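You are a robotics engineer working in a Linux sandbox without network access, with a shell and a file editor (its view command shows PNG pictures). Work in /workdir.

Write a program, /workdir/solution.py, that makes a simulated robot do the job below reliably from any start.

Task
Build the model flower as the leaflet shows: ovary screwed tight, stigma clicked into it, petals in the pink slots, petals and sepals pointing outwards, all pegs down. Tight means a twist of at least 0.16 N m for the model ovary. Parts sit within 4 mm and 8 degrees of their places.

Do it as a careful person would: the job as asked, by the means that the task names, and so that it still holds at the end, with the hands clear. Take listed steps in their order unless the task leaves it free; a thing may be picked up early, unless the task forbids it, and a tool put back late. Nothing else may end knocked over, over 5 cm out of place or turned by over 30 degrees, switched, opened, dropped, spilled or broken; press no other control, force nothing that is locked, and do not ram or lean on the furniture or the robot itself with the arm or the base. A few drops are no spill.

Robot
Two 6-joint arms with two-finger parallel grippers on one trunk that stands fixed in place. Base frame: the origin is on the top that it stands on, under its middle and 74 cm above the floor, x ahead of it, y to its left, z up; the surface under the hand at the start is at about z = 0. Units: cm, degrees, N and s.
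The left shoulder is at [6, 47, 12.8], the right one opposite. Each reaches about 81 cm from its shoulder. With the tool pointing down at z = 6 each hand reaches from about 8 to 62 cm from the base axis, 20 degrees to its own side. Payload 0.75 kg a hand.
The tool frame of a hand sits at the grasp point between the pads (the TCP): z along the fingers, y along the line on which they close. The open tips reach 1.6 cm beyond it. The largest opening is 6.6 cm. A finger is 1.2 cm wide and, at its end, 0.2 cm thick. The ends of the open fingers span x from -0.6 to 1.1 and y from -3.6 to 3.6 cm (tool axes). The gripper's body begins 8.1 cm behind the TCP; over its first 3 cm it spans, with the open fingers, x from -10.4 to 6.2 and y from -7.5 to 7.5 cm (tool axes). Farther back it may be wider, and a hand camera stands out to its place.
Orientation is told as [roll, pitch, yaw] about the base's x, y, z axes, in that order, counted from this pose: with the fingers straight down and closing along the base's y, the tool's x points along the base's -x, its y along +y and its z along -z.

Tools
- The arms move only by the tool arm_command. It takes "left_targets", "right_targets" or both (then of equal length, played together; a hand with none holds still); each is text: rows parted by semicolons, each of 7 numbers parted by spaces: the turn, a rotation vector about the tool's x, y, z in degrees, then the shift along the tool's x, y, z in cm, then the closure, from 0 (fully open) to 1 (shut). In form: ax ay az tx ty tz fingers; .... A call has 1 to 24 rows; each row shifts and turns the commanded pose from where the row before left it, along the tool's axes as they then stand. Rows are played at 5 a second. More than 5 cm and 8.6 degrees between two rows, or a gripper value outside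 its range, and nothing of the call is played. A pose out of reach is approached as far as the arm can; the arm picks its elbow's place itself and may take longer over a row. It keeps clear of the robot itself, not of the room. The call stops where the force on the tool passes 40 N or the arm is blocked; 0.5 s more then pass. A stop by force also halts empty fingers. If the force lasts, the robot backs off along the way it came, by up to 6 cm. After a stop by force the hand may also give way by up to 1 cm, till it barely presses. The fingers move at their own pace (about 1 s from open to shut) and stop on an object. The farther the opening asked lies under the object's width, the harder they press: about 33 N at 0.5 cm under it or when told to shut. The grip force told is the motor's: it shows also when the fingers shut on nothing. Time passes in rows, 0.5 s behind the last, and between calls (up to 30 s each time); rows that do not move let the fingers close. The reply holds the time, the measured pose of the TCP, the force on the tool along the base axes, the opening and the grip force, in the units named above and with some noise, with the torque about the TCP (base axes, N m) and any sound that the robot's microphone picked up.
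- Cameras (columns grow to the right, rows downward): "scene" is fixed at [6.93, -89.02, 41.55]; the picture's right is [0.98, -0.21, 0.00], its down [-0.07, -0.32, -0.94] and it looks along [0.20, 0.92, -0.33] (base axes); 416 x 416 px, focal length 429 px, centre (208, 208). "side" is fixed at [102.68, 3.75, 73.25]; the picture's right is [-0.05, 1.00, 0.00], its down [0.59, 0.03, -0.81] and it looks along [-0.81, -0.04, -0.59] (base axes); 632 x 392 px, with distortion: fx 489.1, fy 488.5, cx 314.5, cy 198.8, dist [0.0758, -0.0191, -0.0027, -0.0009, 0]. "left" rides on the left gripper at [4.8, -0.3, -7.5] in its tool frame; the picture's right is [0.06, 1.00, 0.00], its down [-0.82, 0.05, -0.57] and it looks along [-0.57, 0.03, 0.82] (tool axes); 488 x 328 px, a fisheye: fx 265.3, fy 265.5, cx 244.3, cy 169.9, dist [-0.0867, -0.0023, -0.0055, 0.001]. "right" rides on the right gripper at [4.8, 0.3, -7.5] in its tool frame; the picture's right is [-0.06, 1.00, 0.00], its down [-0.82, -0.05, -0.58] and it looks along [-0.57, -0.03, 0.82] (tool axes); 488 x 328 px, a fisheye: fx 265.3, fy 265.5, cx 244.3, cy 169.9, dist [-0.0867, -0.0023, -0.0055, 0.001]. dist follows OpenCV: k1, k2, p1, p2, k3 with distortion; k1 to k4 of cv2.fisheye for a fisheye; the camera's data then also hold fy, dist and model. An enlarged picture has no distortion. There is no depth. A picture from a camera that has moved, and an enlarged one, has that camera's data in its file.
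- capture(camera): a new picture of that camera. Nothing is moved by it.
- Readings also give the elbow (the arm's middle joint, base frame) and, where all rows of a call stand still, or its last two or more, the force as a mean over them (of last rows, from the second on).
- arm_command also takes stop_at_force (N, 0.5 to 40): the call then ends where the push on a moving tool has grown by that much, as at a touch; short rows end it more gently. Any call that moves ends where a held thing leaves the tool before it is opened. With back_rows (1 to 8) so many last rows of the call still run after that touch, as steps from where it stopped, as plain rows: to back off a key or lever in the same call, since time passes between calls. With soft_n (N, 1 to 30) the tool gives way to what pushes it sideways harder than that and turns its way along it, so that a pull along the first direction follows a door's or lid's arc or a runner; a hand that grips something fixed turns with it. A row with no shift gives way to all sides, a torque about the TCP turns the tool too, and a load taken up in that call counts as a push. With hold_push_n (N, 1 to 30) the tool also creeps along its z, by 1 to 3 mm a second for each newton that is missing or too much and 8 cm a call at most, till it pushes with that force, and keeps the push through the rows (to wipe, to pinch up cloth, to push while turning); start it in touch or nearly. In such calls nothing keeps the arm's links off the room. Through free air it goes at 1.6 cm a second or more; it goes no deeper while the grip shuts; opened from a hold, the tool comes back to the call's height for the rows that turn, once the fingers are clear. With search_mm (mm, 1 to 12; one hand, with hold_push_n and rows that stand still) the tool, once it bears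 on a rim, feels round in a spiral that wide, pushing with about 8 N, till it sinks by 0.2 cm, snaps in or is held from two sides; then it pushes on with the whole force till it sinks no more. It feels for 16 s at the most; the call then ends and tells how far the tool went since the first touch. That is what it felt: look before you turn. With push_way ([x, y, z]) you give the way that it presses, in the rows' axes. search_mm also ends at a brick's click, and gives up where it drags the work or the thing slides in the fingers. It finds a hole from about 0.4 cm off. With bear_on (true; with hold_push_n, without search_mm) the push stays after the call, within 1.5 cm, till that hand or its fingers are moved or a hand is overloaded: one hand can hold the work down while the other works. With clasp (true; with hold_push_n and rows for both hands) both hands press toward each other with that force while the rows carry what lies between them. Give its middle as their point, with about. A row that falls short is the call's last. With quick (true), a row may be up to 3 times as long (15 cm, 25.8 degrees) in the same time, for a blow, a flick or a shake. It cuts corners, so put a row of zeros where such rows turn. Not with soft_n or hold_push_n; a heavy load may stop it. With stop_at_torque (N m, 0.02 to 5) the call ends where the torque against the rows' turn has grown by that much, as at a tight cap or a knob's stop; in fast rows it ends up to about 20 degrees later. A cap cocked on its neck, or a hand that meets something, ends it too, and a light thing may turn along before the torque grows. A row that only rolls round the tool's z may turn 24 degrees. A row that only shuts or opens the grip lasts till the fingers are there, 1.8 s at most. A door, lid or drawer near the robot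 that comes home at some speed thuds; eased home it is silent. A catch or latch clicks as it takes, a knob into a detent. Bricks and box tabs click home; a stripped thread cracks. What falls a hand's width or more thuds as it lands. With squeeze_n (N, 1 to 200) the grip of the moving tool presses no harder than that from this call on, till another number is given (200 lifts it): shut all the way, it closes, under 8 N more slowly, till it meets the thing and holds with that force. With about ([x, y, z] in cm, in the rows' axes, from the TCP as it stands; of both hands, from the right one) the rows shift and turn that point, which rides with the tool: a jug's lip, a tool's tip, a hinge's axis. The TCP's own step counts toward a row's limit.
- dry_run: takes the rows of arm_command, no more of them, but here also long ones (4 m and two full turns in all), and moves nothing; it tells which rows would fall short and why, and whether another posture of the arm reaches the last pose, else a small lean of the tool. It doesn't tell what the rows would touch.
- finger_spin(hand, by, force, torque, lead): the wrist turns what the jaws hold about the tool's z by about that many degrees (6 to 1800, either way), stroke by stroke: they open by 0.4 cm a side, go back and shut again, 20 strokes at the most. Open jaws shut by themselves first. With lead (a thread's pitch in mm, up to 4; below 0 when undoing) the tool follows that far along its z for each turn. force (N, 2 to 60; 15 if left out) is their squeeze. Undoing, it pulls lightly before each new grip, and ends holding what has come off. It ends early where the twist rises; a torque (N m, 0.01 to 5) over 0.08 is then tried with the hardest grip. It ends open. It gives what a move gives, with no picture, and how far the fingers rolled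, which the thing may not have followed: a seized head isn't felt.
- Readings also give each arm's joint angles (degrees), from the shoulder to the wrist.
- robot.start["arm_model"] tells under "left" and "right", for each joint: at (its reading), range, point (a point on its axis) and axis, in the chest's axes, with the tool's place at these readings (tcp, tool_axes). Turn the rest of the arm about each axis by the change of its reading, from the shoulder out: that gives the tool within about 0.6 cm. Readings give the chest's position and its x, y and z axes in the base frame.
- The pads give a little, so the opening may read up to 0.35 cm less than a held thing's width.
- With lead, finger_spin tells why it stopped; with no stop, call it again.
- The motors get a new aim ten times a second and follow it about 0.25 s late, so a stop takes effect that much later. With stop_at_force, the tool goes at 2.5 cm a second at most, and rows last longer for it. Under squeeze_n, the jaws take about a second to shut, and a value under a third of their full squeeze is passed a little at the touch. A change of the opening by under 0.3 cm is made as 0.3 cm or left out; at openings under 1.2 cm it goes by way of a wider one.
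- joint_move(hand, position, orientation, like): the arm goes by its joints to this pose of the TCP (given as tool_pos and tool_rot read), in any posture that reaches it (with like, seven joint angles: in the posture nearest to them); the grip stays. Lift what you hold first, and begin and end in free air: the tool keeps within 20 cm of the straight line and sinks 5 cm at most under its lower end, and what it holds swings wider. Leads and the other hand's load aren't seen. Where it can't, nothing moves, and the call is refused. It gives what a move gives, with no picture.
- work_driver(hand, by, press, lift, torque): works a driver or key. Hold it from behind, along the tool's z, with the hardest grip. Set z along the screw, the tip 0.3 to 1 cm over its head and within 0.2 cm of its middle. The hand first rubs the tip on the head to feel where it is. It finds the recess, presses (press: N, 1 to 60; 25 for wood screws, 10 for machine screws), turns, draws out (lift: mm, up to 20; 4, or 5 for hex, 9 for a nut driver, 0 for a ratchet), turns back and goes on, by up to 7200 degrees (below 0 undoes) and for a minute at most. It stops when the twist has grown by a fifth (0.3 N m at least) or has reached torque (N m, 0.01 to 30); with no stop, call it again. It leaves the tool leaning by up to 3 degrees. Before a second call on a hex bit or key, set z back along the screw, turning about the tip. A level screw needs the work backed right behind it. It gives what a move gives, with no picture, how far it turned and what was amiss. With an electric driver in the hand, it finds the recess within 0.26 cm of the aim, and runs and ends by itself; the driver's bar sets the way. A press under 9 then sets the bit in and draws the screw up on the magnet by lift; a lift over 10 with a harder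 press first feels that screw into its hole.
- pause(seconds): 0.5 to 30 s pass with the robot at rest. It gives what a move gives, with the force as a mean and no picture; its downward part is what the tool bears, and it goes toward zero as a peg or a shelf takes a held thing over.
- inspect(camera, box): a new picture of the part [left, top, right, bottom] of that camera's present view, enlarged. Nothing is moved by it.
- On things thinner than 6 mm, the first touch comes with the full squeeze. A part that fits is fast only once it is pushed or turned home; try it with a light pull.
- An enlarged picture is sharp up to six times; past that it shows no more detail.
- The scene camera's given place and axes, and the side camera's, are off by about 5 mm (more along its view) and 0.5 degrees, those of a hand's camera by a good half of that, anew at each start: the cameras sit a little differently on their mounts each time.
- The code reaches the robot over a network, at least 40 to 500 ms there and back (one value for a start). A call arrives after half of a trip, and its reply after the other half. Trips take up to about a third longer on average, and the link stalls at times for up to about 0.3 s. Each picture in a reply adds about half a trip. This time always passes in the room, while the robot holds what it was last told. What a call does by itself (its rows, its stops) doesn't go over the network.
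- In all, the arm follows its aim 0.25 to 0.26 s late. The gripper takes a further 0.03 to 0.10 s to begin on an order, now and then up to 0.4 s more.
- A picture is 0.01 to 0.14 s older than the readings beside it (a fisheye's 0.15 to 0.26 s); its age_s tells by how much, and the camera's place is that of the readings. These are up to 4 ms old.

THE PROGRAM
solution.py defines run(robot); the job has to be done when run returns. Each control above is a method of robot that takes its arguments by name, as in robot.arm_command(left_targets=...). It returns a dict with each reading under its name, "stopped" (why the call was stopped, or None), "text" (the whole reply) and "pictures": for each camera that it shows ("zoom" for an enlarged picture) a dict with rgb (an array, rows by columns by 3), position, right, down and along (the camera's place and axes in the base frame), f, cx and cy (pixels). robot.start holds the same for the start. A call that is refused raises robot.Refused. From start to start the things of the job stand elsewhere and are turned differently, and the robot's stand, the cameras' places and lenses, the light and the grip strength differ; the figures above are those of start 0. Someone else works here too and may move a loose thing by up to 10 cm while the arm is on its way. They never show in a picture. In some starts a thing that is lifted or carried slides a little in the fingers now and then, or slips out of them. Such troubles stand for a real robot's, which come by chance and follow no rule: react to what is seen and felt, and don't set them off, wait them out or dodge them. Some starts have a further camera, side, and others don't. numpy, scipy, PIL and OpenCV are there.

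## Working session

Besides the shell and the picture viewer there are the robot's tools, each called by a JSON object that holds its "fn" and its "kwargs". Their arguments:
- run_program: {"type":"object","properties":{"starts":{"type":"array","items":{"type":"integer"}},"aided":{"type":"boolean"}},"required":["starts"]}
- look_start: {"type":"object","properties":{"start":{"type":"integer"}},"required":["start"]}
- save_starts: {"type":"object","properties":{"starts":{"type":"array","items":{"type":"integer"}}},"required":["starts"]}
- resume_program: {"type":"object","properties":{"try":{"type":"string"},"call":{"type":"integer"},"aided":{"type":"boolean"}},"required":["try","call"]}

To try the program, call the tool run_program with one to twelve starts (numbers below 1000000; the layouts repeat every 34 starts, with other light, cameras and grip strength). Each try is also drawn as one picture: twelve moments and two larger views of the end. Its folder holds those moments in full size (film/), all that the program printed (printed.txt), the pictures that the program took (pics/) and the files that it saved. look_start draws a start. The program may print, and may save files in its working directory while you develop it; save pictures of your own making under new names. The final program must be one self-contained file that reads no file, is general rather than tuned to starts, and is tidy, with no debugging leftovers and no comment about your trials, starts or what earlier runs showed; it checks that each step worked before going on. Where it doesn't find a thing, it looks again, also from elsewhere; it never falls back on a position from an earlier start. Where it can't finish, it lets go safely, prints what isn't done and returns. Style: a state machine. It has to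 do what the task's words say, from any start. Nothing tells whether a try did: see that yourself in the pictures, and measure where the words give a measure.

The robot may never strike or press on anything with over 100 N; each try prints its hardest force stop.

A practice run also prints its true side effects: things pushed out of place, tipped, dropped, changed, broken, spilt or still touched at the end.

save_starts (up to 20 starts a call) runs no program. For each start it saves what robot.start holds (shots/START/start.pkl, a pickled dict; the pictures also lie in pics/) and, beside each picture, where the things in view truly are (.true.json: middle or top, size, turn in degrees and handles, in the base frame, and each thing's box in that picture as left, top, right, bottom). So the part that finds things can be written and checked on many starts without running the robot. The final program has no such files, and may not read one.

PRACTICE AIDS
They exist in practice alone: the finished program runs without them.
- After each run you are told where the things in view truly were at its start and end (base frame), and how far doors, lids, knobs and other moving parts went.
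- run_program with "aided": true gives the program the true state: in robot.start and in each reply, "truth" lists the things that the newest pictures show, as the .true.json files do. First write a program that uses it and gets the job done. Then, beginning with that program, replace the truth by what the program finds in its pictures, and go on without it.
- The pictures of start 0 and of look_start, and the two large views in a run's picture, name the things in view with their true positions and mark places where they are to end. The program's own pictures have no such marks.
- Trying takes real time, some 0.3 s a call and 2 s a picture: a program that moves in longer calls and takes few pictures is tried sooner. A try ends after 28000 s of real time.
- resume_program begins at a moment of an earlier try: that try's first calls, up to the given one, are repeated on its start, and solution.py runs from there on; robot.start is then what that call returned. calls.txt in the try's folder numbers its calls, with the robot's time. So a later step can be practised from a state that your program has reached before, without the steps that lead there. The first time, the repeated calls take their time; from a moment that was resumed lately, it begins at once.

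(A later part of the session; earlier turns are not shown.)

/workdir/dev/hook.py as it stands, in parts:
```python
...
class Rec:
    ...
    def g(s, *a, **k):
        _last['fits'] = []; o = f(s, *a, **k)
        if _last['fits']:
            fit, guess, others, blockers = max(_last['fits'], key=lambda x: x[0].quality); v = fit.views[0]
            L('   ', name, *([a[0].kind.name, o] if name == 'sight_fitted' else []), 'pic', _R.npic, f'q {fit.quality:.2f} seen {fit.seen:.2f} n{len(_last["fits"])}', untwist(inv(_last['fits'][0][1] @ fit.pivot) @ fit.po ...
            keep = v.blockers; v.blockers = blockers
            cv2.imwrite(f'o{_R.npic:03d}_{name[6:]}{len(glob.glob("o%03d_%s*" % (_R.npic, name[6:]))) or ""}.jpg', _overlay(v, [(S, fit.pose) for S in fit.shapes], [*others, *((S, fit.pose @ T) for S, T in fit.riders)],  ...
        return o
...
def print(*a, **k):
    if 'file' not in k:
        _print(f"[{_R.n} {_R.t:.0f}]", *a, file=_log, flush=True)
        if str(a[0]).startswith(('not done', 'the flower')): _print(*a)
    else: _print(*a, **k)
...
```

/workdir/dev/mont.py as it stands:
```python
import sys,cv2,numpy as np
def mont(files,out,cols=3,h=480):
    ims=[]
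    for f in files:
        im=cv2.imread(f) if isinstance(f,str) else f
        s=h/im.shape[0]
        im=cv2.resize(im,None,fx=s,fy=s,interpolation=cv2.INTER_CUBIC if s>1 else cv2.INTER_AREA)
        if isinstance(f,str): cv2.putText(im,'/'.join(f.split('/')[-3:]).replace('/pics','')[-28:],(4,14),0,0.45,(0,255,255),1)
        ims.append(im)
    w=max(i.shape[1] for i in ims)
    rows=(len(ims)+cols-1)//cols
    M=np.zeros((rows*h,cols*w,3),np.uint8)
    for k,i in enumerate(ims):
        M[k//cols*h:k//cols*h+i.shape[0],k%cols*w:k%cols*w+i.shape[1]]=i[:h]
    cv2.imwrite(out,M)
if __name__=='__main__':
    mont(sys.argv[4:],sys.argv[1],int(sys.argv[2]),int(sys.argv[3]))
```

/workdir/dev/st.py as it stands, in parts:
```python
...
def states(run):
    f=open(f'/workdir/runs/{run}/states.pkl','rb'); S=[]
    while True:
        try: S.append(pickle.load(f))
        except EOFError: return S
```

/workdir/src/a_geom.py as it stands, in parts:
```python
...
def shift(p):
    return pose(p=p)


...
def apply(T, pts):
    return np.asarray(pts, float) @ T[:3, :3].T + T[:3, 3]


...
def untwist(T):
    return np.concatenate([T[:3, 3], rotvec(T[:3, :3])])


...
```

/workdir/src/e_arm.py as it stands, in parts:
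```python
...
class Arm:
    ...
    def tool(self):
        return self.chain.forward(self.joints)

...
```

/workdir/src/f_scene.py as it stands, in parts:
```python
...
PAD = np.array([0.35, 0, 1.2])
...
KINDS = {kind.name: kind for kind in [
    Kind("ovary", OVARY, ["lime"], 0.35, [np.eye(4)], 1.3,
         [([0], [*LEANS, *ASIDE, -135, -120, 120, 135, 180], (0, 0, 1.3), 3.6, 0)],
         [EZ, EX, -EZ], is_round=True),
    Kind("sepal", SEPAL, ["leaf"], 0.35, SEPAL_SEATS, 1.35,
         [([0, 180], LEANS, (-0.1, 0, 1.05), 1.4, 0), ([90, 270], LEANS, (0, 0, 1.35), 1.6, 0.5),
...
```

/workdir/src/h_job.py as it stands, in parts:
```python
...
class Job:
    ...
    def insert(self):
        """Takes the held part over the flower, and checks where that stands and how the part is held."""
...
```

```bash
cd /workdir && cat src/d_vision.py src/c_parts.py
```

```text
# ---------------------------------------------------------------- pictures

def step(x, width):
    return 0.5 + 0.5 * np.tanh(x / width)


MAT_CHROMA = np.array([-0.19, -0.08])
TINTS = {
    "green": lambda u, v, light: step(-0.48 - 0.6 * u - v, 0.06) * step(-0.17 + 0.2 * v - u, 0.03),
    "leaf": lambda u, v, light: step(-0.48 - 0.6 * u - v, 0.06) * step(-0.02 + 0.1 * v - u, 0.04),
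    "lime": lambda u, v, light: step(-0.36 - v, 0.06) * step(u + 0.18 - 0.2 * v, 0.03) * step(0.02 - u, 0.04),
    "pink": lambda u, v, light: step(u - 0.17, 0.05) * step(v + 0.12 - 0.15 * u, 0.04),
    "orange": lambda u, v, light: step(u - 0.45, 0.05) * step(-0.38 - v, 0.06),
    "yellow": lambda u, v, light: step(-0.68 - v, 0.08) * step(u + 0.02, 0.04) * step(0.48 - u, 0.05),
    "cream": lambda u, v, light: step(u + 0.08, 0.03) * step(0.14 - u, 0.03) * step(v + 0.28, 0.05),
    "wood": lambda u, v, light: step(u - 0.08, 0.04) * step(0.48 - u, 0.05) * step(-0.15 - v, 0.04)
    * step(v + 0.65, 0.06),
    "paper": lambda u, v, light: step(u + 0.11, 0.02) * step(0.1 - u, 0.03) * step(v + 0.14, 0.03)
    * step(light - 62, 6),
    "dark": lambda u, v, light: step(u + 0.14, 0.03) * step(0.16 - u, 0.04) * step(v + 0.16, 0.04)
    * step(85 - light, 10),
}


def chroma(rgb):
    logs = np.log(rgb + 6)
    return logs[..., 0] - logs[..., 1], logs[..., 2] - logs[..., 1]


def lens_matrix(picture):
    return np.array([[picture["f"], 0, picture["cx"] - 0.5], [0, picture["fy"], picture["cy"] - 0.5], [0, 0, 1]])


def straightened(picture, f=340, width=900, height=560):
    """A fisheye picture as a pinhole camera would have taken it."""
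    pinhole = dict(f=f, fy=f, cx=width / 2, cy=height / 2)
    maps = cv2.fisheye.initUndistortRectifyMap(lens_matrix(picture), np.array(picture["dist"]), np.eye(3),
                                               lens_matrix(pinhole), (width, height), cv2.CV_32FC1)
    return dict(pinhole, rgb=cv2.remap(picture["rgb"], *maps, cv2.INTER_CUBIC))


def sample(image, px):
    return cv2.remap(image, np.ascontiguousarray(px, np.float32), None, cv2.INTER_LINEAR)


class View:
    """A pinhole picture, the place of its camera, and the fingers that stand in its way."""

    def __init__(self, picture, place, cast, blockers=()):
        self.f, self.middle = picture["f"], np.array([picture["cx"], picture["cy"]]) - 0.5
        self.place, self.cast, self.blockers = place, cast, list(blockers)
        self.image = cv2.GaussianBlur(picture["rgb"].astype(np.float32), (0, 0), 0.9)
        self.size = np.array(self.image.shape[1::-1])
        self.masks = {}

    def tint(self, name):
        if name not in self.masks:
            u, v = chroma(self.image)
            self.masks[name] = TINTS[name](u - self.cast[0], v - self.cast[1], self.image[..., 1]).astype(np.float32)
        return self.masks[name]

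    def mat_cast(self):
        """How far the commonest colour on the table, which is the mat's, lies from its usual one."""
        px = self.project(grid(np.arange(4, 46, 0.7), np.arange(-52, 52, 0.7), [0]).reshape(-1, 3))
        cols, rows = px[self.inside(px)].astype(int).T
        colours = self.image[rows, cols][~self.silhouette(self.blockers, 10)[rows, cols]]
        casts = np.column_stack(chroma(colours[colours.sum(1) > 60])) - MAT_CHROMA
        casts = casts[np.linalg.norm(casts, axis=1) < 0.36]
        if len(casts) < 100:
            return self.cast
        tree = cKDTree(casts)
        peak = casts[tree.query_ball_point(casts, 0.04, return_length=True).argmax()]
        return np.median(casts[tree.query_ball_point(peak, 0.08)], axis=0)

    def pixels(self, local):
        return self.middle + self.f * local[..., :2] / np.maximum(local[..., 2:], 0.3)

    def project(self, pts):
        return self.pixels(apply(inv(self.place), pts))

    def scale(self, point):
        """Pixels to a centimetre at this point."""
        return self.f / max(3.0, apply(inv(self.place), point)[2])

    def inside(self, px, margin=2):
        return ((px >= margin) & (px < self.size - 1 - margin)).all(-1)

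    def triangles(self, things):
        """Pixels and depths of the corners of the faces that the posed shapes turn to the camera."""
        found = [np.zeros((0, 3, 3))]
        for shape, T in things:
            local = inv(self.place) @ T
            corners = apply(local, shape.vertices)[shape.faces[shape.facing(inv(local)[:3, 3])]]
            found.append(corners[corners[..., 2].min(1) > 0.3])
        corners = np.vstack(found)
        return self.pixels(corners), corners[..., 2]

    def silhouette(self, things, grow=0):
        mask = np.zeros(self.image.shape[:2], np.uint8)
        for corners in np.round(self.triangles(things)[0] * 8).astype(np.int32):
            cv2.fillConvexPoly(mask, corners, 1, shift=3)
        return cv2.dilate(mask, np.ones((2 * grow + 1, 2 * grow + 1), np.uint8)) > 0


def nearest_face(px, corners, depths):
    """Depth of the nearest of the triangles at each pixel, or a large number."""
    close = ((corners.max(1) > px.min(0, initial=1e9)) & (corners.min(1) < px.max(0, initial=-1e9))).all(1)
    a, b, c = corners[close].transpose(1, 0, 2)
    depths = depths[close]
    area = (b - a)[:, 0] * (c - a)[:, 1] - (b - a)[:, 1] * (c - a)[:, 0]
    area = np.where(np.abs(area) < 1e-6, 1e-6, area)
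    dx, dy = px[:, :1] - a[:, 0], px[:, 1:] - a[:, 1]
    s = (dx * (c - a)[:, 1] - dy * (c - a)[:, 0]) / area
    t = (dy * (b - a)[:, 0] - dx * (b - a)[:, 1]) / area
    near = (1 - s - t) / depths[:, 0] + s / depths[:, 1] + t / depths[:, 2]
    return 1 / np.where((s >= 0) & (t >= 0) & (s + t <= 1), near, 1e-3).max(1, initial=1e-3)


class Outline:
    """Points on the visible edges of a shape, with their outward directions in the picture."""

    def __init__(self, view, shape, T, hiding, count=160, creases=False):
        local = inv(view.place) @ T
        px = view.pixels(apply(local, shape.vertices))
        front = shape.facing(inv(local)[:3, 3])[shape.edge_faces]
        rim = front[:, 0] != front[:, 1]
        chosen = np.flatnonzero(rim | (creases & shape.crease & front.all(1)))
        if not len(chosen):
            chosen = np.arange(len(shape.edges))
        a, b = shape.edges[chosen].T
        lengths = np.minimum(np.linalg.norm(px[b] - px[a], axis=1), 600) + 1e-6
        ends = np.cumsum(lengths)
        at = (np.arange(count) + 0.5) * ends[-1] / count
        k = np.searchsorted(ends, at)
        part, edge, a, b = 1 - (ends[k] - at) / lengths[k], chosen[k], a[k], b[k]
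        points = shape.vertices[a] + part[:, None] * (shape.vertices[b] - shape.vertices[a])
        seen = apply(local, points)
        spots = view.pixels(seen)
        normals = unit(px[b] - px[a])[:, ::-1] * [1, -1]
        apex = px[shape.edge_apex[edge, np.where(front[edge, 0], 0, 1)]]
        normals *= np.where(((apex - px[a]) * normals).sum(1) > 0, -1, 1)[:, None]
        behind = nearest_face(spots + normals * np.where(rim[edge], 1.5, 0)[:, None], *view.triangles([(shape, T)]))
        outer = behind > 500
        keep = outer | (behind > seen[:, 2] + np.where(rim[edge], 0.25, -0.03))
        self.whole = outer.sum()
        keep &= view.inside(spots, 4) & (seen[:, 2] > 2)
        margin = normals * (1.5 + 0.06 * view.f / np.maximum(seen[:, 2:], 2))
        for side in (margin, -margin):
            keep[keep] = nearest_face((spots + side)[keep], *hiding) > seen[keep, 2] - 0.3
        self.points, self.spots, self.normals, self.outer = points[keep], spots[keep], normals[keep], outer[keep]
        self.tints = np.array(shape.tints)[shape.edge_loft[edge[keep]]]


def find_edges(view, spots, normals, tints, reach, outer=True):
    """Offset along each normal to the likeliest border of the tint, and how clear that border is (0 to 1)."""
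    half = int(reach) + 4
    along = np.arange(-half, half + 1)
    lines = spots[:, None] + along[None, :, None] * normals[:, None]
    colours = sample(view.image, lines)
    own = np.zeros(lines.shape[:2], np.float32)
    for name in set(tints):
        own[tints == name] = sample(view.tint(name), lines[tints == name])
    slope = np.linalg.norm(colours[:, 2:] - colours[:, :-2], axis=2)
    contrast = slope / (colours[:, 1:-1].mean(2) + 25)
    here, before, after = slope[:, 3:-3], slope[:, 2:-4], slope[:, 4:-2]
    inner, outside = np.maximum(own[:, 1:-7], own[:, 2:-6]), np.minimum(own[:, 7:-1], own[:, 6:-2])
    apart = np.where(np.reshape(outer, (-1, 1)), 1 - 0.6 * outside, 0.6)
    clear = np.tanh(np.maximum(contrast[:, 3:-3] - 0.025, 0) / 0.13) * inner * apart
    clear *= (here >= before) & (here > after)
    best = (clear * np.exp(-0.5 * (along[4:-4] / max(reach * 0.75, 1.5)) ** 2)).argmax(1)
    rows = np.arange(len(spots))
    bend = np.minimum(before - 2 * here + after, -1e-3)[rows, best]
    return along[4:-4][best] + np.clip(0.5 * (before - after)[rows, best] / bend, -0.5, 0.5), clear[rows, best]


def edge_jacobian(view, T, points, normals):
    """Change of each point's pixel along its normal with a small twist of the thing, in the thing's axes."""
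    local = inv(view.place) @ T
    seen = apply(local, points)
    grad = np.column_stack([normals, -(normals * seen[:, :2]).sum(1) / seen[:, 2]]) * (view.f / seen[:, 2:])
    grad = grad @ local[:3, :3]
    return np.hstack([grad, np.cross(points, grad) * math.pi / 180])


class Fit:
    """The pose of a rigid group of shapes that best suits the edges in some views.

    reach: how far off the guess may be, in cm. doubt: the guess's spread along and about the axes of the pivot.
    others: posed shapes that may hide this one. riders: the like, but carried by it and posed in its axes.
    play: how far the views may disagree with each other, in cm.
    The result has the share of the outline that is visible (seen) and the share of that on edges (quality).
    Its merit also counts the edges within the outline, which tell a part from its mirror image.
    """

    def __init__(self, shapes, guess, views, reach, doubt=(1, 1, 1, 20, 20, 20), others=(), riders=(), play=0.0,
                 pivot=np.eye(4), steps=9):
        self.shapes, self.views, self.pose, self.riders, self.pivot = shapes, views, guess, riders, pivot
        self.hiding = [view.triangles([*others, *view.blockers]) for view in views]
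        self.slips = np.zeros((len(views), 2))
        prior = np.diag(1 / np.concatenate([doubt, np.full(self.slips.size, play + 1e-4)]) ** 2)
        for k in range(steps):
            H, g = self.measure(reach * (0.04 / reach) ** (max(0, k - 1) / (steps - 2)))
            state = np.concatenate([untwist(inv(guess @ pivot) @ self.pose @ pivot), self.slips.ravel()])
            change = np.linalg.solve(H + prior, g - prior @ state)
            self.pose = self.pose @ pivot @ twist(change[:6]) @ inv(pivot)
            self.slips += change[6:].reshape(-1, 2)
        self.measure(0.04)

    def measure(self, reach):
        """Normal equations from the edges within reach of the outline."""
        size = 6 + self.slips.size
        H, g, hits, visible, whole = np.zeros((size, size)), np.zeros(size), np.zeros(2), np.zeros(2), 0
        riders = [(shape, self.pose @ T) for shape, T in self.riders]
        hiding = [[np.vstack(pair) for pair in zip(fixed, view.triangles(riders))]
                  for fixed, view in zip(self.hiding, self.views)]
        for (i, view), shape in itertools.product(enumerate(self.views), self.shapes):
            scale = view.scale(apply(self.pose, shape.centre))
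            pixels = max(2.0, reach * scale)
            outline = Outline(view, shape, self.pose, hiding[i], creases=reach < 0.15)
            whole += outline.whole
            if len(outline.spots) < 4:
                continue
            spots = outline.spots + self.slips[i] * scale
            offsets, clear = find_edges(view, spots, outline.normals, outline.tints, pixels, outline.outer)
            J = np.zeros((len(spots), size))
            J[:, :6] = edge_jacobian(view, self.pose @ self.pivot, apply(inv(self.pivot), outline.points),
                                     outline.normals)
            J[:, 6 + 2 * i:8 + 2 * i] = outline.normals * scale
            weights = 0.4 * clear / (max(0.7, pixels / 3) ** 2 + offsets ** 2)
            H += J.T @ (J * weights[:, None])
            g += J.T @ (weights * offsets)
            hits += np.bincount(outline.outer, (clear > 0.08) & (np.abs(offsets) < 1 + 0.02 * scale), 2)
            visible += np.bincount(outline.outer, minlength=2)
        detail, self.quality = hits / np.maximum(visible, 20)
        self.merit, self.seen = self.quality + 0.4 * detail, visible[1] / max(whole, 1)
        return H, g


class Looks:
    """What a kind of thing looks like, and the ways in which it usually lies.

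    tints: the first is the one to look for. ups: directions of the thing that may point up.
    grain: the step of the search in cm. level: the thing stands level at a known height, and may carry riders.
    """

    def __init__(self, shapes, tints, ups, yaws, grain, level=False, riders=()):
        self.shapes, self.grain, self.level, self.riders, self.patches = shapes, grain, level, riders, {}
        pieces = [*((shape, np.eye(4)) for shape in shapes), *riders]
        for tint in tints:
            points, normals = [], []
            for shape, T in pieces:
                if tint in shape.tints:
                    spots, faces = shape.surface(150 // len(tints) * (3 if level and shape in shapes else 1), tint)
                    kept = shape.normals[faces, 2] > (0.8 if level else -2)
                    points.append(apply(T, spots[kept]))
                    normals.append(shape.normals[faces[kept]] @ T[:3, :3].T)
            self.patches[tint] = np.vstack(points), np.vstack(normals)
        points = self.patches[tints[0]][0]
        self.anchor = points.mean(0)
        self.size = np.linalg.norm(points - self.anchor, axis=1).mean()
        self.usual = self.turns(ups, yaws)

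    @staticmethod
    def turns(ups, yaws):
        return np.array([rot_z(yaw) @ frame(up, EX + 0.01 * EY)[:3, :3].T for up in ups for yaw in yaws])


class Search:
    """Finds things of one kind that the views show and that are not among the known posed shapes.

    oddness: gives for a pose how much less its fit is to be trusted.
    """

    def __init__(self, looks, views, known, oddness=lambda T: 0):
        self.looks, self.views, self.known, self.oddness = looks, views, list(known), oddness
        self.evidence = []
        for view in views:
            free = ~view.silhouette(view.blockers, 4) & (view.image.sum(2) > 10)
            self.evidence.append({tint: (2 * view.tint(tint) - 1) * free for tint in looks.patches})
        backdrops = (BOARD,) if "leaf" in looks.patches else (BOARD, DISC, FOOT)
        self.explain([(shape, T) for shape, T in known if shape not in backdrops])

    def explain(self, things):
        for view, maps in zip(self.views, self.evidence):
            covered = view.silhouette(things, 2)
            for values in maps.values():
                values[covered] = 0

    def finds(self, space, turns, tries=12):
        """Yields a fit for each find; space is a grid of the points where the thing may be."""
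        space = space.reshape(len(space), -1, 3)
        spots = [view.project(space) for view in self.views]
        untried = np.ones(space.shape[:2], np.float32)
        for _ in range(tries):
            votes = 0
            for view, maps, px in zip(self.views, self.evidence, spots):
                blur = min(0.3 * self.looks.size, 0.6) * view.scale(space.mean((0, 1)))
                vote = sample(cv2.GaussianBlur(next(iter(maps.values())), (0, 0), blur), px)
                votes = votes + np.minimum(vote, 1.5 * vote)
            votes *= untried
            if votes.max() < min(1.0, 0.3 * len(self.views)):
                return
            likely = space[votes > 0.35 * votes.max()]
            seed = peak = space[np.unravel_index(votes.argmax(), votes.shape)]
            for _ in range(6):
                seed = likely[np.linalg.norm(likely - seed, axis=1) < 1.5 * self.looks.size].mean(0)
            fit = self.fit_at(seed, turns)
            untried[np.linalg.norm(space - peak, axis=2) < 0.7 * self.looks.size] = 0
            if fit.quality > (0.62 if self.looks.level else 0.55):
                things = [(shape, fit.pose) for shape in self.looks.shapes]
                self.known += things
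                self.explain(things)
                yield fit

    def guesses(self, seed, turns):
        """Poses near the seed that cover most of the thing's tints, the best first."""
        looks = self.looks
        steps = np.arange(-4, 5) * looks.grain
        offsets = grid(steps, steps, [0] if looks.level else steps).reshape(-1, 3)
        places = seed + offsets[np.linalg.norm(offsets, axis=1) < 4.3 * looks.grain]
        scores = np.zeros((len(turns), len(places)))
        for view, maps in zip(self.views, self.evidence):
            centres = view.project(places).astype(np.float32)[:, None]
            toward = unit(view.place[:3, 3] - seed)
            for tint, (points, normals) in looks.patches.items():
                values = cv2.GaussianBlur(maps[tint], (0, 0), 0.3 * looks.grain * view.scale(seed))
                for k, R in enumerate(turns):
                    areas = normals @ (toward @ R)
                    spots = view.project(seed + (points - looks.anchor)[areas > 0] @ R.T) - view.project(seed)
                    scores[k] += sample(values, centres + spots.astype(np.float32)) @ areas[areas > 0]
        return [pose(turns[k], places[scores[k].argmax()] - turns[k] @ looks.anchor)
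                for k in np.argsort(-scores.max(1))]

    def fit_at(self, seed, turns, count=8):
        views = [view for view in self.views if view.inside(view.project(seed), 8)]
        doubt = (2, 2, 1, 4, 4, 10) if self.looks.level else (1, 1, 1, 20, 20, 20)
        fits, starts = [], []
        for guess in self.guesses(seed, turns):
            if all(gap(guess, other)[1] > 22 for other in starts):
                starts.append(guess)
                fits.append(Fit(self.looks.shapes, guess, views, 1.5 * self.looks.grain, doubt, self.known,
                                self.looks.riders, 0.25 if len(views) > 1 else 0))
                if len(fits) == count or self.looks.level and fits[-1].quality > 0.9:
                    break
        return max(fits, key=lambda fit: fit.merit - self.oddness(fit.pose))


def find_leaflet(views):
    """Pose of the middle of the leaflet's foot, where mat and paper meet; None if it is not seen."""
    corner, cell = np.array([30, -50, 0]), 0.25
    ground = corner + cell * grid(np.arange(180), np.arange(400), [0])[:, :, 0]
    paper = 0
    for view in views:
        free = ~view.silhouette(view.blockers, 8) & (view.image.sum(2) > 10)
        paper = paper + sample((2 * view.tint("paper") - 1) * free, view.project(ground))
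    places = grid(np.arange(42, 62, 0.5), np.arange(-18, 19, 1.5), [0]).reshape(-1, 3)
    probes = grid([0.6, -0.6], np.arange(-20, 21, 2), [0]).reshape(2, -1, 3)
    options = []
    for yaw in range(-20, 21, 2):
        beyond, before = (sample(np.clip(paper, -1, 1), ((places[:, None] + row - corner) / cell)[..., 1::-1])
                          for row in probes @ rot_z(yaw).T)
        scores = (beyond - before).mean(1)
        options.append((scores.max(), pose(rot_z(yaw), places[scores.argmax()])))
    score, foot = max(options, key=lambda option: option[0])
    return Fit([LEAFLET], foot, views, 2.5, (1, 2, 0.05, 0.1, 0.1, 3), play=0.25).pose if score > 0.8 else None


# ---------------------------------------------------------------- the things of the job

BLOCK = square_rings([(0, 0.8, 0.7), (1.8, 0.8, 0.7), (2.0, 0.6, 0.5)])
PEG = square_rings([(-1.35, 0.38, 0.23), (-1.18, 0.5, 0.35), (0.1, 0.5, 0.35)])
SEPAL_BLADE = blade_rings([
    (0.6, 0.35, 0.63, 0.06), (1.2, 0.36, 1.06, 0.19), (1.9, 0.39, 1.38, 0.32), (2.6, 0.44, 1.54, 0.40),
    (3.3, 0.49, 1.51, 0.38), (4.0, 0.55, 1.30, 0.28), (4.7, 0.62, 0.93, 0.14), (5.3, 0.68, 0.53, 0.04),
    (5.86, 0.74, 0.13, 0)], 0.3)
PETAL_BLADE = blade_rings([
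    (0.6, 1.05, 0.61, 0), (1.5, 1.23, 1.42, 0.07), (2.5, 1.53, 2.09, 0.19), (3.5, 1.91, 2.64, 0.32),
    (4.5, 2.35, 3.02, 0.41), (5.4, 2.75, 3.14, 0.43), (6.3, 3.12, 2.90, 0.36), (7.0, 3.35, 2.32, 0.23),
    (7.6, 3.5, 1.39, 0.09), (8.0, 3.56, 0.72, 0.01), (8.48, 3.59, 0.04, 0)], 0.3)
SEPAL = Shape([(BLOCK, "leaf"), (PEG, "leaf"), (SEPAL_BLADE, "leaf")])
PETAL = Shape([(BLOCK, "pink"), (PEG, "pink"), (PETAL_BLADE, "pink")])
OVARY = Shape([(round_rings([(0, 1.8), (2.1, 1.8), (2.89, 1.31), (2.9, 0.86), (4.3, 0.86)]), "lime")])
STIGMA = Shape([
    (round_rings([(-1.15, 0.17), (-1.03, 0.255), (0, 0.255), (0, 0.75), (0.05, 0.75), (0.88, 0.43), (3.5, 0.43)], 14),
     "lime"),
    (round_rings([(3.48, 0.54), (3.76, 0.91), (4.69, 0.91), (4.97, 0.66)], 14), "orange")])
STAMEN = Shape([
    (round_rings([(-1.35, 0.15), (-1.2, 0.25), (0, 0.25), (0, 0.51), (0.39, 0.51), (0.96, 0.3), (5.42, 0.3)], 14),
     "cream"),
    (round_rings([(5.4, 0.43), (5.61, 0.65), (7.13, 0.65), (7.38, 0.42)], 14), "yellow")])

DISC_LEVEL = 11.2
BOARD_LEVEL = 1.8
SPOKES = [turn([0, 0, 72 * k]) for k in range(5)]
STAMEN_SEATS = [spoke @ shift([3.35, 0, 0]) for spoke in SPOKES]
SEPAL_SEATS = [spoke @ shift([5.7, 0, 0]) for spoke in SPOKES]
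PETAL_SEATS = [spoke @ turn([0, 0, 36]) @ shift([5.075, 0, 0]) for spoke in SPOKES]
MARKS = Shape([(apply(seat, round_rings([(0, 0.7), (0.004, 0.7)], 14)), "yellow") for seat in STAMEN_SEATS]
              + [(apply(seat, square_rings([(0, 0.97, 0.817), (0.004, 0.97, 0.817)])), "pink")
                 for seat in PETAL_SEATS])
DISC = Shape([(round_rings([(-2, 7.1), (0, 7.1)], 48), "green")])
FOOT = Shape([(round_rings([(-DISC_LEVEL, 7.5), (-9, 7.5), (-9, 1.2), (-2, 1.2)], 24), "green")])
BOARD = Shape([(square_rings([(-BOARD_LEVEL, 11.5, 13), (0, 11.5, 13)]), "wood")])
LEAFLET_TILT = turn([0, 31, 0])
LEAFLET = Shape([([apply(LEAFLET_TILT, [(0, y, 0), (0.3, y, 0), (0.3, y, 29.7), (0, y, 29.7)])
                   for y in np.linspace(-21.1, 21.1, 8)], "paper")])

# Cross sections of a finger in the tool's axes: z, least x, most x, inner y and outer y, from half the opening.
FINGER = np.array([(-8.1, -2.5, 2.9, 0.8, 2.6), (-7.0, -2.5, 2.9, 0.8, 2.6), (-5.6, -2.66, 2.9, 0.79, 2.6),
                   (-4.2, -2.36, 1.97, 0.61, 2.64), (-1.5, -1.33, 1.42, 0.31, 1.51), (1.6, -0.15, 0.85, 0, 0.13)])
FINGERS = {side: Shape([([[(x1, side * yi, z), (x0, side * yi, z), (x0, side * yo, z), (x1, side * yo, z)]
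                          for z, x0, x1, yi, yo in FINGER[1:]], "dark")]) for side in (1, -1)}
TIP = np.array([0.35, 0, 1.6])
# Boxes round the rail, the camera, the housing and the wrist: least x, most x, half y, least z, most z.
HAND_BOXES = np.array([(-2.8, 2.9, 7.5, -11.2, -8.1), (2.5, 6.4, 1.5, -11, -7.0), (-11.5, -2.5, 3.7, -15.5, -8.1),
                       (-3.8, 3.8, 4.0, -25, -11)])


def fingers_at(tool, opening):
    return [(shape, tool @ shift([0, side * opening / 2, 0])) for side, shape in FINGERS.items()]
```

```bash
cd /workdir && cat dev/e7.py dev/st.py dev/resume.py dev/hook.py dev/rg.sh dev/odd.sh; ls runs | tail -12
```

```text
def STOP(job,state): return _R.t>1500
from common import *
def states(run):
    f=open(f'/workdir/runs/{run}/states.pkl','rb'); S=[]
    while True:
        try: S.append(pickle.load(f))
        except EOFError: return S
"""resume.py RUN [index|name:k] -> writes dev/_resume.py and prints the call to resume from"""
import sys,pickle,base64
f=open(f'/workdir/runs/{sys.argv[1]}/states.pkl','rb'); S=[]
while True:
    try: S.append(pickle.load(f))
    except EOFError: break
if len(sys.argv)<3: print([(n,d['n']) for n,d in S]); sys.exit()
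n,d=[s for s in S if s[0]==sys.argv[2] and (len(sys.argv)<4 or s[1]['n']==int(sys.argv[3]))][-1]
open('/workdir/dev/_resume.py','w').write('RESUME=%r\n'%base64.b64encode(pickle.dumps((sys.argv[4] if len(sys.argv)>4 else n,d))).decode()); print(n,'call',d['n'])


# ---- development hook (not part of the final program)
import glob, pickle as _pickle, time as _time, base64 as _b64, traceback as _tb
np.set_printoptions(precision=2, suppress=True, linewidth=170)
_log = open('log.txt', 'w')
def L(*a):
    print(f"[{_R.n} {_R.t:.0f}]", *[round(float(x), 2) if isinstance(x, (float, np.floating)) else x for x in a], file=_log, flush=True)
class Rec:
    def __init__(s, robot):
        global _R; _R = s
        s._r = robot; s.start = robot.start; s.Refused = robot.Refused; s.truth = robot.start.get('truth')
        s._f = open('calls.pkl', 'wb'); _pickle.dump(robot.start, s._f); s.t = 0; s.n = 0; s.npic = 0
    def __getattr__(s, name):
        def call(**kw):
            s.n += 1
            try: o = getattr(s._r, name)(**kw)
            except s.Refused as e:
                _pickle.dump((name, kw, str(e)), s._f); s._f.flush(); raise
            _pickle.dump((name, kw, o), s._f); s._f.flush(); s.t = o.get('t', s.t); s.truth = o.get('truth', s.truth)
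            s.npic += name in ('capture', 'inspect')
            txt = o.get('text', '')
            for line in txt.splitlines():
                if 'sound' in line.lower() or 'heard' in line.lower(): L('SOUND', line)
            if o.get('stopped'): L('STOPPED', o['stopped'])
            return o
        return call
def _overlay(v, things, others=(), text=''):
    im = np.clip(v.image, 0, 255).astype(np.uint8)[..., ::-1].copy(); hid = v.triangles([*others, *v.blockers])
    for S, T in things:
        o = Outline(v, S, T, hid, 240, True)
        if len(o.spots) < 3: continue
        d, c = find_edges(v, o.spots, o.normals, o.tints, 2, o.outer)
        for s, cc, ou in zip(o.spots, c, o.outer):
            cv2.circle(im, tuple(np.round(s * 4).astype(int).tolist()), 3, ((255, 255, 255) if cc > .08 else (0, 0, 255)) if ou else (255, 200, 0), -1, cv2.LINE_AA, 2)
    cv2.putText(im, text, (4, 16), 0, .5, (0, 255, 255)); return im
_last = {}
_Fit_init = Fit.__init__
def _fit_init(s, shapes, guess, views, reach, doubt=(1, 1, 1, 20, 20, 20), others=(), riders=(), *a, **k):
    _Fit_init(s, shapes, guess, views, reach, doubt, others, riders, *a, **k); _last['fits'] = _last.get('fits', [])[-12:] + [(s, guess, others, list(views[0].blockers) if views else [])]
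Fit.__init__ = _fit_init
def _sight(name):
    f = getattr(Job, name)
    def g(s, *a, **k):
        _last['fits'] = []; o = f(s, *a, **k)
        if _last['fits']:
            fit, guess, others, blockers = max(_last['fits'], key=lambda x: x[0].quality); v = fit.views[0]
            L('   ', name, *([a[0].kind.name, o] if name == 'sight_fitted' else []), 'pic', _R.npic, f'q {fit.quality:.2f} seen {fit.seen:.2f} n{len(_last["fits"])}', untwist(inv(_last['fits'][0][1] @ fit.pivot) @ fit.pose @ fit.pivot))
            keep = v.blockers; v.blockers = blockers
            cv2.imwrite(f'o{_R.npic:03d}_{name[6:]}{len(glob.glob("o%03d_%s*" % (_R.npic, name[6:]))) or ""}.jpg', _overlay(v, [(S, fit.pose) for S in fit.shapes], [*others, *((S, fit.pose @ T) for S, T in fit.riders)], f'{_R.npic} {name} {fit.quality:.2f}')); v.blockers = keep
        return o
    setattr(Job, name, g)
for _n in dir(Job):
    if _n.startswith('sight_'): _sight(_n)
_trim = Arm.trim
def _trim2(s, T, point, bounds, *a, **k):
    n = _R.n; e = s.miss(s.joints, T, point); o = _trim(s, T, point, bounds, *a, **k)
    L('    trim', _R.n - n, o, e, '->', s.miss(s.joints, T, point)); return o
Arm.trim = _trim2
def _gname(g): return f"{azimuth(g.tool[:3,1])-90:.0f}/{angle_between(g.tool[:3,2],-EZ):.0f}"
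def _dump(job):
    K = lambda p: (p.kind.name, p.pose, [(f.arm.hand, p.kind.grasps.index(f.grasp)) for f in p.failures], p.moves)
    d = dict(arms={a.hand: {k: v for k, v in a.__dict__.items() if k not in ('robot', 'reply', 'lens')} for a in job.arms}, lens={a.hand: {k: (v if k != 'rgb' else v.shape) for k, v in a.lens.items()} for a in job.arms},
             scene=(job.scene.stand, job.scene.leaflet, job.scene.boards, [K(p) for p in job.scene.loose], [K(p) for p in job.scene.fitted]),
             job={k: v for k, v in job.__dict__.items() if k not in ('robot', 'arms', 'scene', 'arm', 'parked', 'plan', 'visits', 'abandoned')}, arm=job.arm.hand, parked=[a.hand for a in job.parked], n=_R.n)
    for a in d['arms'].values(): a['chain'] = dict(a['chain'].__dict__)
    p = job.plan
    d['plan'] = p and (K(p.part), p.pick.arm.hand, p.part.kind.grasps.index(p.pick.grasp), p.pick.tool, None if p.seat is None else [s is p.seat for s in p.part.kind.seats].index(True), p.spot, p.place)
    return d
def _load(robot, d):
    job = Job.__new__(Job); job.robot = robot; job.arms = []; job.__dict__.update(misses=0, tight=True, clicked=False, inspected=False, drags=[.09])
    for h in HANDS:
        a = Arm.__new__(Arm); a.heard = ''; a.reply = robot.start; a.__dict__.update(d['arms'][h]); c = Chain.__new__(Chain); c.__dict__.update(a.chain); a.chain = c
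        a.robot = robot; a.lens = dict(d['lens'][h]); a.lens['rgb'] = np.zeros(a.lens['rgb'], np.uint8); job.arms.append(a)
    def P(t): p = Part(KINDS[t[0]], t[1]); p.moves = t[3]; p.failures = [Move(0, A[h], p.kind.grasps[g]) for h, g in (t[2] or [])] if not isinstance(t[2], int) else []; return p
    A = {a.hand: a for a in job.arms}; sc = job.scene = Scene(job.arms); sc.stand, sc.leaflet, sc.boards = d['scene'][:3]; sc.loose = [P(t) for t in d['scene'][3]]; sc.fitted = [P(t) for t in d['scene'][4]]
    job.__dict__.update(d['job']); job.arm = A[d['arm']]; job.parked = {A[h] for h in d['parked']}; job.visits = collections.Counter(); job.abandoned = set(); job.plan = None
    if d['plan']:
        t, h, g, tool, seat, spot = d['plan'][:6]; part = next((p for p in sc.loose + sc.fitted if p.kind.name == t[0] and np.allclose(p.pose, t[1])), None) or P(t)
        job.plan = Plan(0, part, Move(0, A[h], part.kind.grasps[g], tool), None if seat is None else part.kind.seats[seat], spot); job.plan.place = d['plan'][6] if len(d['plan']) > 6 else tool @ (np.eye(4) if job.held is None else job.held)
    return job
def STOP(job, state): return False
def drive(job, state):
    sf = open('states.pkl', 'wb')
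    while state is not None and not STOP(job, state):
        name = state.__name__; _pickle.dump((name, _dump(job)), sf); sf.flush(); t0 = _time.process_time()
        L(name.upper(), *([job.plan.part.kind.name, job.plan.part.centre.round(1), job.plan.part.pose[2, :3].round(1), job.plan.pick.arm.hand, _gname(job.plan.pick.grasp), job.plan.cost, 'RELAY' if job.plan.seat is None else ''] if name == 'fetch' else []))
        state = job.step(state)
        if name in ('inspect', 'finish'): L('  fitted', collections.Counter(p.kind.name for p in job.scene.fitted), 'loose', [(p.kind.name, p.centre.round(1)) for p in job.scene.loose])
        if _time.process_time() - t0 > 4: L('  cpu', _time.process_time() - t0)
        if name == 'calibrate': L('  cal', job.scene.stand is not None and untwist(job.scene.stand), *[a.offsets for a in job.arms])
        if name == 'survey': L('  missing', {k.name: job.scene.missing(k) for k in KINDS.values() if job.scene.missing(k)}, 'boards', len(job.scene.boards), 'leaflet', job.scene.leaflet is not None)
        if name == 'fetch': L('    opening', job.arm.opening)
    _pickle.dump((state and state.__name__, _dump(job)), sf); sf.flush(); L('END')
    return state
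_print = print
def print(*a, **k):
    if 'file' not in k:
        _print(f"[{_R.n} {_R.t:.0f}]", *a, file=_log, flush=True)
        if str(a[0]).startswith(('not done', 'the flower')): _print(*a)
    else: _print(*a, **k)
RESUME = None
def run(robot):
    robot = Rec(robot)
    try:
        if RESUME is None: job = Job(robot); state = job.calibrate
        else:
            name, d = _pickle.loads(_b64.b64decode(RESUME)); job = _load(robot, d); state = getattr(job, name)
        AFTER(job, drive(job, state))
    except Exception:
        L(_tb.format_exc()); raise
    finally: _print('t', _R.t, 'calls', _R.n, 'pics', _R.npic)
def AFTER(job, state): pass
#!/bin/bash
# rg.sh RUN a b [width]: log lines of calls a..b
awk -v a=$2 -v b=$3 '{n=substr($1,2)+0; if(n>=a&&n<=b) print}' /workdir/runs/$1/log.txt | sed 's/  */ /g; s/sight_//' | cut -c1-${4:-130}
#!/bin/bash
# only the unusual lines of the compact log
for r in "$@"; do echo "== $r"; /workdir/dev/lg.sh $r 400 | sed 's/  */ /g' | grep -v "^$" | grep -vE "CA IN AL SE \{ [a-z]+ seated -?0\.[0-3][0-9]?\} VE CH $|CALIB|torque grew|END|SOUND heard: snap|\] PRESS $|TIGHTEN CH" | sed 's/Counter//; s/array//g' | cut -c1-230; done
025_start26
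025_start27
025_start29
025_start30
025_start31
025_start32
026_start35
026_start36
026_start37
026_start40
026_start43
026_start65
```

```bash
cd /workdir && dev/rg.sh 026_start65 345 400 | cut -c1-190
```

```text
[345 542] CHOOSE
[345 542] FETCH stigma [ 8.6 -13.9 1. ] [ 1. 0. -0.] right 0/50 3.14 
[347 544] part pic 96 q 0.97 seen 1.00 n1 [-0.45 0.1 0.03 0.21 3.79 0.47]
[348 546] trim 0 True [-0.04 0.03 0.05 0.23 -0.02 -0.06] -> [-0.04 0.03 0.05 0.23 -0.02 -0.06]
[349 548] trim 0 True [-0.04 0.04 0.05 0.29 -0.14 0.17] -> [-0.04 0.04 0.05 0.29 -0.14 0.17]
[351 551] opening 1.64
[351 551] CARRY
[352 551] held pic 97 q 0.84 seen 0.82 n1 [-0.05 -0.01 -0.07 -0.42 0.01 -0.48]
[352 551] INSERT
[354 555] stand pic 98 q 0.83 seen 0.11 n1 [ 0.01 -0.02 0.03 -0.04 0.03 0.01]
[354 555] held pic 98 q 0.73 seen 0.74 n13 [-0.76 0.03 -0.52 0.18 10.73 0.08]
[354 555] ALIGN
[356 557] held pic 99 q 0.75 seen 0.77 n13 [-0.69 -0.01 -0.52 -0.15 4.41 -0.54]
[356 557] stand pic 99 q 0.74 seen 0.14 n1 [ 0.03 0.01 0.05 -0.15 0.12 -0.17]
[358 560] trim 2 True [-0.03 0.12 0.12 0.86 -0.56 -0.14] -> [-0.01 0.01 0.06 0.42 -0.52 -0.41]
[358 560] SEAT
[359 562] stigma seated 1.21
[360 564] ALIGN
[361 564] held pic 100 q 0.69 seen 0.85 n13 [-0.86 0.02 -0.69 0.96 23.51 0.18]
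[361 564] stand pic 100 q 0.80 seen 0.11 n1 [ 0.02 -0.01 0.02 -0.12 0.04 0.12]
[363 567] trim 2 True [ 0.17 -0.02 0.29 1.18 -1.68 -0.26] -> [ 0.07 0.03 -0.01 0.13 -0.82 -1.39]
[363 567] SEAT
[364 569] stigma seated 1.16
[365 572] ALIGN
[366 572] held pic 101 q 0.67 seen 0.81 n13 [-0.88 0.01 -0.47 0.55 13.57 0.52]
[366 572] stand pic 101 q 1.00 seen 0.09 n1 [-0.01 0. -0.01 -0.03 0.03 0.03]
[367 574] trim 1 True [ 0.12 -0.28 0.16 -0.08 -1.37 -1.33] -> [ 0. 0.03 -0.07 0.54 -0.65 -0.97]
[367 574] SEAT
[368 576] stigma seated 0.13
[370 579] VERIFY
[371 579] stand pic 102 q 0.76 seen 0.28 n1 [ 0.05 0.06 -0.1 -0.02 -0.27 -0.07]
[371 579] fitted stigma False pic 102 q 0.18 seen 0.97 n1 [-0.04 -0.11 0.03 -0.19 -0.78 -0.38]
[371 579] INSPECT
[374 583] stand pic 103 q 0.73 seen 0.44 n1 [ 0.09 -0.06 -0.02 0.14 -0.2 -0.05]
[376 586] stand pic 104 q 0.71 seen 0.47 n1 [-0.02 0.02 -0.01 -0.1 0. 0.12]
[378 588] stand pic 105 q 0.75 seen 0.45 n1 [-0.04 0.04 0.09 0.03 -0.12 0.08]
[380 592] stand pic 106 q 0.75 seen 0.48 n1 [-0.04 -0.06 -0.04 -0.1 0.17 -0.23]
[382 595] stand pic 107 q 0.80 seen 0.41 n1 [ 0. -0.06 -0.07 0.36 -0.24 -0.01]
[382 595] fitted ovary True pic 107 q 0.95 seen 0.86 n1 [-0.04 -0.01 0.1 0.27 0.08 0.81]
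[382 595] fitted sepal True pic 107 q 0.99 seen 0.84 n1 [ 0.08 -0.02 -0.01 -0.73 2.73 0.26]
[382 595] fitted sepal True pic 107 q 0.93 seen 0.81 n1 [ 0.1 0.04 0.06 0.22 2.17 -0.01]
[382 595] fitted sepal True pic 107 q 0.93 seen 0.77 n1 [ 0.08 -0.02 0.06 -1.04 2.11 0.29]
[382 595] fitted sepal True pic 107 q 0.92 seen 0.81 n1 [ 0.1 -0.01 0.05 0.74 3.35 0.06]
[382 595] fitted sepal True pic 107 q 0.86 seen 0.83 n1 [ 0.09 0.04 0.03 1.45 2.21 -0.25]
[382 595] fitted petal True pic 107 q 0.87 seen 0.63 n1 [ 0.02 -0.04 0.09 0.28 3.84 0.22]
[382 595] fitted petal True pic 107 q 0.94 seen 0.58 n1 [0.01 0.06 0.09 0.17 3.97 0.08]
[382 595] fitted petal True pic 107 q 0.84 seen 0.59 n1 [0.03 0.01 0.03 1.21 2.73 0.2 ]
[382 595] fitted petal True pic 107 q 0.85 seen 0.62 n1 [ 0.05 -0.08 0.02 -1.12 2.43 -0.08]
[382 595] fitted petal True pic 107 q 0.89 seen 0.68 n1 [ 0.02 -0.01 0.09 0.01 3.57 -0.09]
[382 595] fitted stigma False pic 107 q 0.20 seen 0.96 n1 [-0.11 0.03 -0.02 4.9 -0.19 0.54]
[382 595] fitted Counter({'sepal': 5, 'petal': 5, 'ovary': 1, 'stigma': 1}) loose [('stamen', array([ 41.2, -41.3, 4.8])), ('stame
[382 595] CHOOSE
[382 595] PRESS
[384 598] stand pic 108 q 0.80 seen 0.40 n1 [-0. -0. 0. 0.18 -0.04 0.03]
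[384 598] fitted stigma False pic 108 q 0.21 seen 0.93 n1 [-0.1 0.04 0.06 -2.39 -1.54 0.75]
[389 606] trim 3 True [-0.14 0.09 0.27 0.16 0.22 0.02] -> [ 0.05 0.01 0.07 -0.43 -0.01 -0.11]
[392 610] INSPECT
[395 613] stand pic 109 q 0.76 seen 0.45 n1 [ 0.09 0.02 0.03 -0.07 -0.05 0.08]
[397 616] stand pic 110 q 0.72 seen 0.47 n1 [ 0.02 0.03 -0.02 -0.14 0.07 0.17]
[399 619] stand pic 111 q 0.79 seen 0.45 n1 [-0.06 0.08 0.04 -0.19 -0.03 -0.1 ]
```

```bash
cd /workdir && ls runs/026_start65/ | grep -E "o(09[6-9]|10[0-9])" | tr '\n' ' '; R=runs/026_start65; python dev/mont.py /tmp/m.jpg 4 330 $R/o097_held.jpg $R/o098_held.jpg $R/o099_held.jpg $R/o100_held.jpg $R/o101_held.jpg $R/o102_fitted.jpg $R/o107_fitted11.jpg $R/o108_fitted.jpg
```

```text
o096_part.jpg o097_held.jpg o098_held.jpg o098_stand.jpg o099_held.jpg o099_stand.jpg o100_held.jpg o100_stand.jpg o101_held.jpg o101_stand.jpg o102_fitted.jpg o102_stand.jpg o103_stand.jpg o104_stand.jpg o105_stand.jpg o106_stand.jpg o107_fitted.jpg o107_fitted1.jpg o107_fitted10.jpg o107_fitted11.jpg o107_fitted2.jpg o107_fitted3.jpg o107_fitted4.jpg o107_fitted5.jpg o107_fitted6.jpg o107_fitted7.jpg o107_fitted8.jpg o107_fitted9.jpg o107_stand.jpg o108_fitted.jpg o108_stand.jpg o109_stand.jpg 
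```

View /tmp/m.jpg

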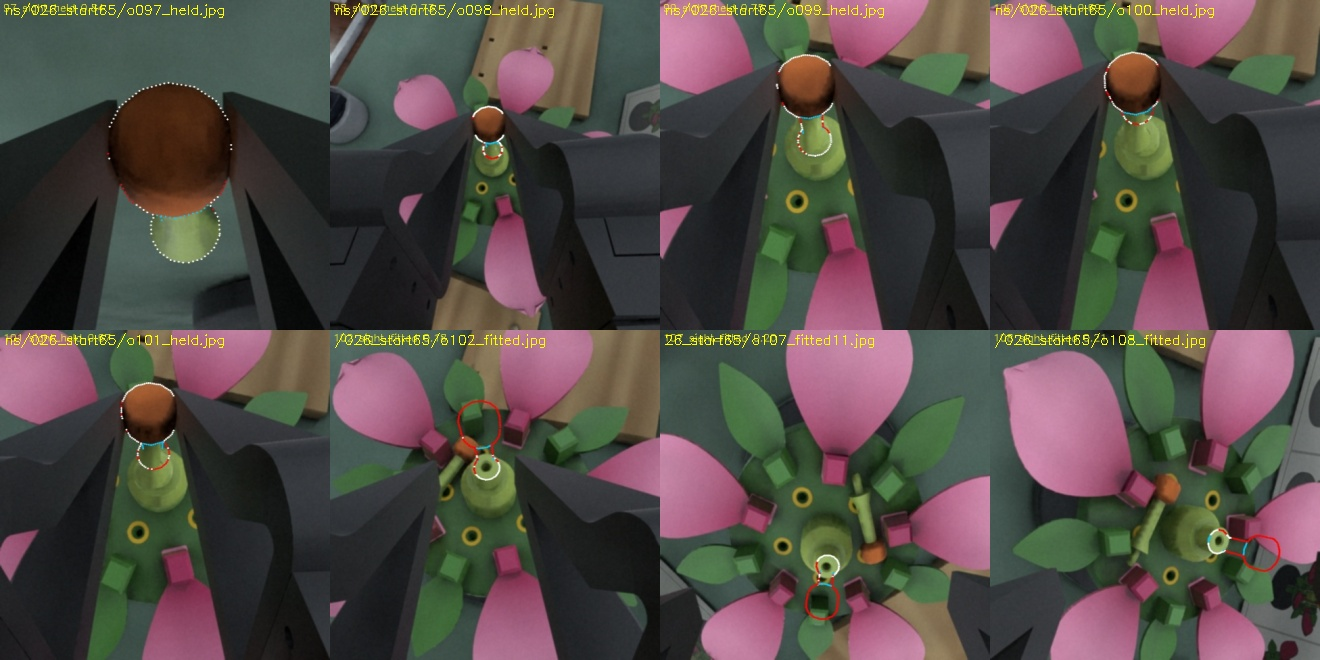

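```bash
cd /workdir && cat dev/common.py | head -40; cat > dev/t40.py <<'E'
import sys; sys.path.insert(0,'/workdir/dev')
from st import *
run,a,b=sys.argv[1],int(sys.argv[2]),int(sys.argv[3])
first=None
for n,d in states(run):
    if a<=d['n']<=b:
        h=d['job']['held']
        if h is None: first=None; continue
        k=KINDS[d['plan'][0][0]]; g=k.grasps[d['plan'][2]]
        print(d['n'],n,k.name,untwist(shift(-PAD)@h@g.tool@shift(PAD)).round(2),'foot',apply(h,k.foot).round(2))
E
python dev/t40.py 026_start65 345 372
```

```text
import sys,os,pickle,glob,json,time
sys.path.insert(0,'/workdir/dev')
from mont import mont
for _f in sorted(glob.glob('/workdir/src/*.py')): exec(compile(open(_f).read(),_f,'exec'))
np.set_printoptions(precision=3,suppress=True,linewidth=170)
DOWN=np.diag([-1.,1,-1])
def campose(p): 
    U,_,V=np.linalg.svd(np.column_stack([p['right'],p['down'],p['along']])); return pose(U@V,p['position'])
def toolcam(st,h):
    m=st['arm_model'][h]; U,_,V=np.linalg.svd(np.array(m['tool_axes']).T)
    return inv(pose(U@V,np.array(m['tcp'])+st['chest position']))@campose(st['pictures'][h])
def save(name,rgb): cv2.imwrite('/workdir/view/'+name+'.png',np.ascontiguousarray(rgb[...,::-1]))
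def calls(run):
    f=open(f'/workdir/runs/{run}/calls.pkl','rb'); st=pickle.load(f); L=[]
    while True:
        try: L.append(pickle.load(f))
        except EOFError: return st,L
class Still:
    def __init__(s,st): s.start=st
def shots(run):
    """yield (arm, call name, picture) with the arm at its state"""
    st,L=calls(run); A={h:Arm(Still(st),h) for h in HANDS}
    for n,kw,o in L:
        if n in('capture','inspect'):
            p=list(o['pictures'].values())[0]; yield A[kw['camera']],n,(p if n=='inspect' else straightened(p)),st
        elif isinstance(o,dict) and 'left_tool_pos' in o:
            for a in A.values(): a.note(o)
def overlay(v,things,others=(),text='',crop=None):
    im=np.clip(v.image,0,255).astype(np.uint8)[...,::-1].copy(); hid=v.triangles([*others,*v.blockers]); P=[]
    for S,T in things:
        o=Outline(v,S,T,hid,240,True)
        if len(o.spots)<3: continue
        d,c=find_edges(v,o.spots,o.normals,o.tints,2,o.outer); P.append(o.spots)
        for s,cc,dd,ou in zip(o.spots,c,d,o.outer):
            cv2.circle(im,tuple(np.round(s*4).astype(int).tolist()),3,((255,255,255) if cc>.08 else (0,0,255)) if ou else (255,200,0),-1,cv2.LINE_AA,2)
    if crop and P:
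        P=np.vstack(P); m=(P.min(0)+P.max(0))/2; r=int((P.max(0)-P.min(0)).max()/2*crop+8); im=cv2.getRectSubPix(im,(2*r,2*r),tuple(m.tolist())); im=cv2.resize(im,(320,320),interpolation=cv2.INTER_CUBIC)
    cv2.putText(im,text,(4,16),0,.5,(0,255,255)); return im
def survey(run):
    """calibrated wide views of a 012 run: dict hand->views, stand, start"""
351 carry stigma [-0.    0.   -0.06  0.   -0.21  0.  ] foot [-3.88  0.    4.66]
352 insert stigma [-0.05 -0.01 -0.13 -0.42 -0.2  -0.48] foot [-3.93  0.05  4.6 ]
354 align stigma [-0.06  0.02 -0.14 -0.33 -1.69 -0.4 ] foot [-4.03  0.07  4.47]
358 seat stigma [-0.06  0.03 -0.15 -0.11 -1.95 -0.12] foot [-4.04  0.04  4.44]
360 align stigma [-0.06  0.03 -0.15 -0.11 -1.95 -0.12] foot [-4.04  0.04  4.44]
363 seat stigma [-0.03  0.03 -0.14  0.14 -2.4   0.25] foot [-4.04  0.    4.42]
365 align stigma [-0.03  0.03 -0.14  0.14 -2.4   0.25] foot [-4.04  0.    4.42]
367 seat stigma [-0.03  0.03 -0.1   0.31 -2.28  0.48] foot [-4.03 -0.02  4.46]
```

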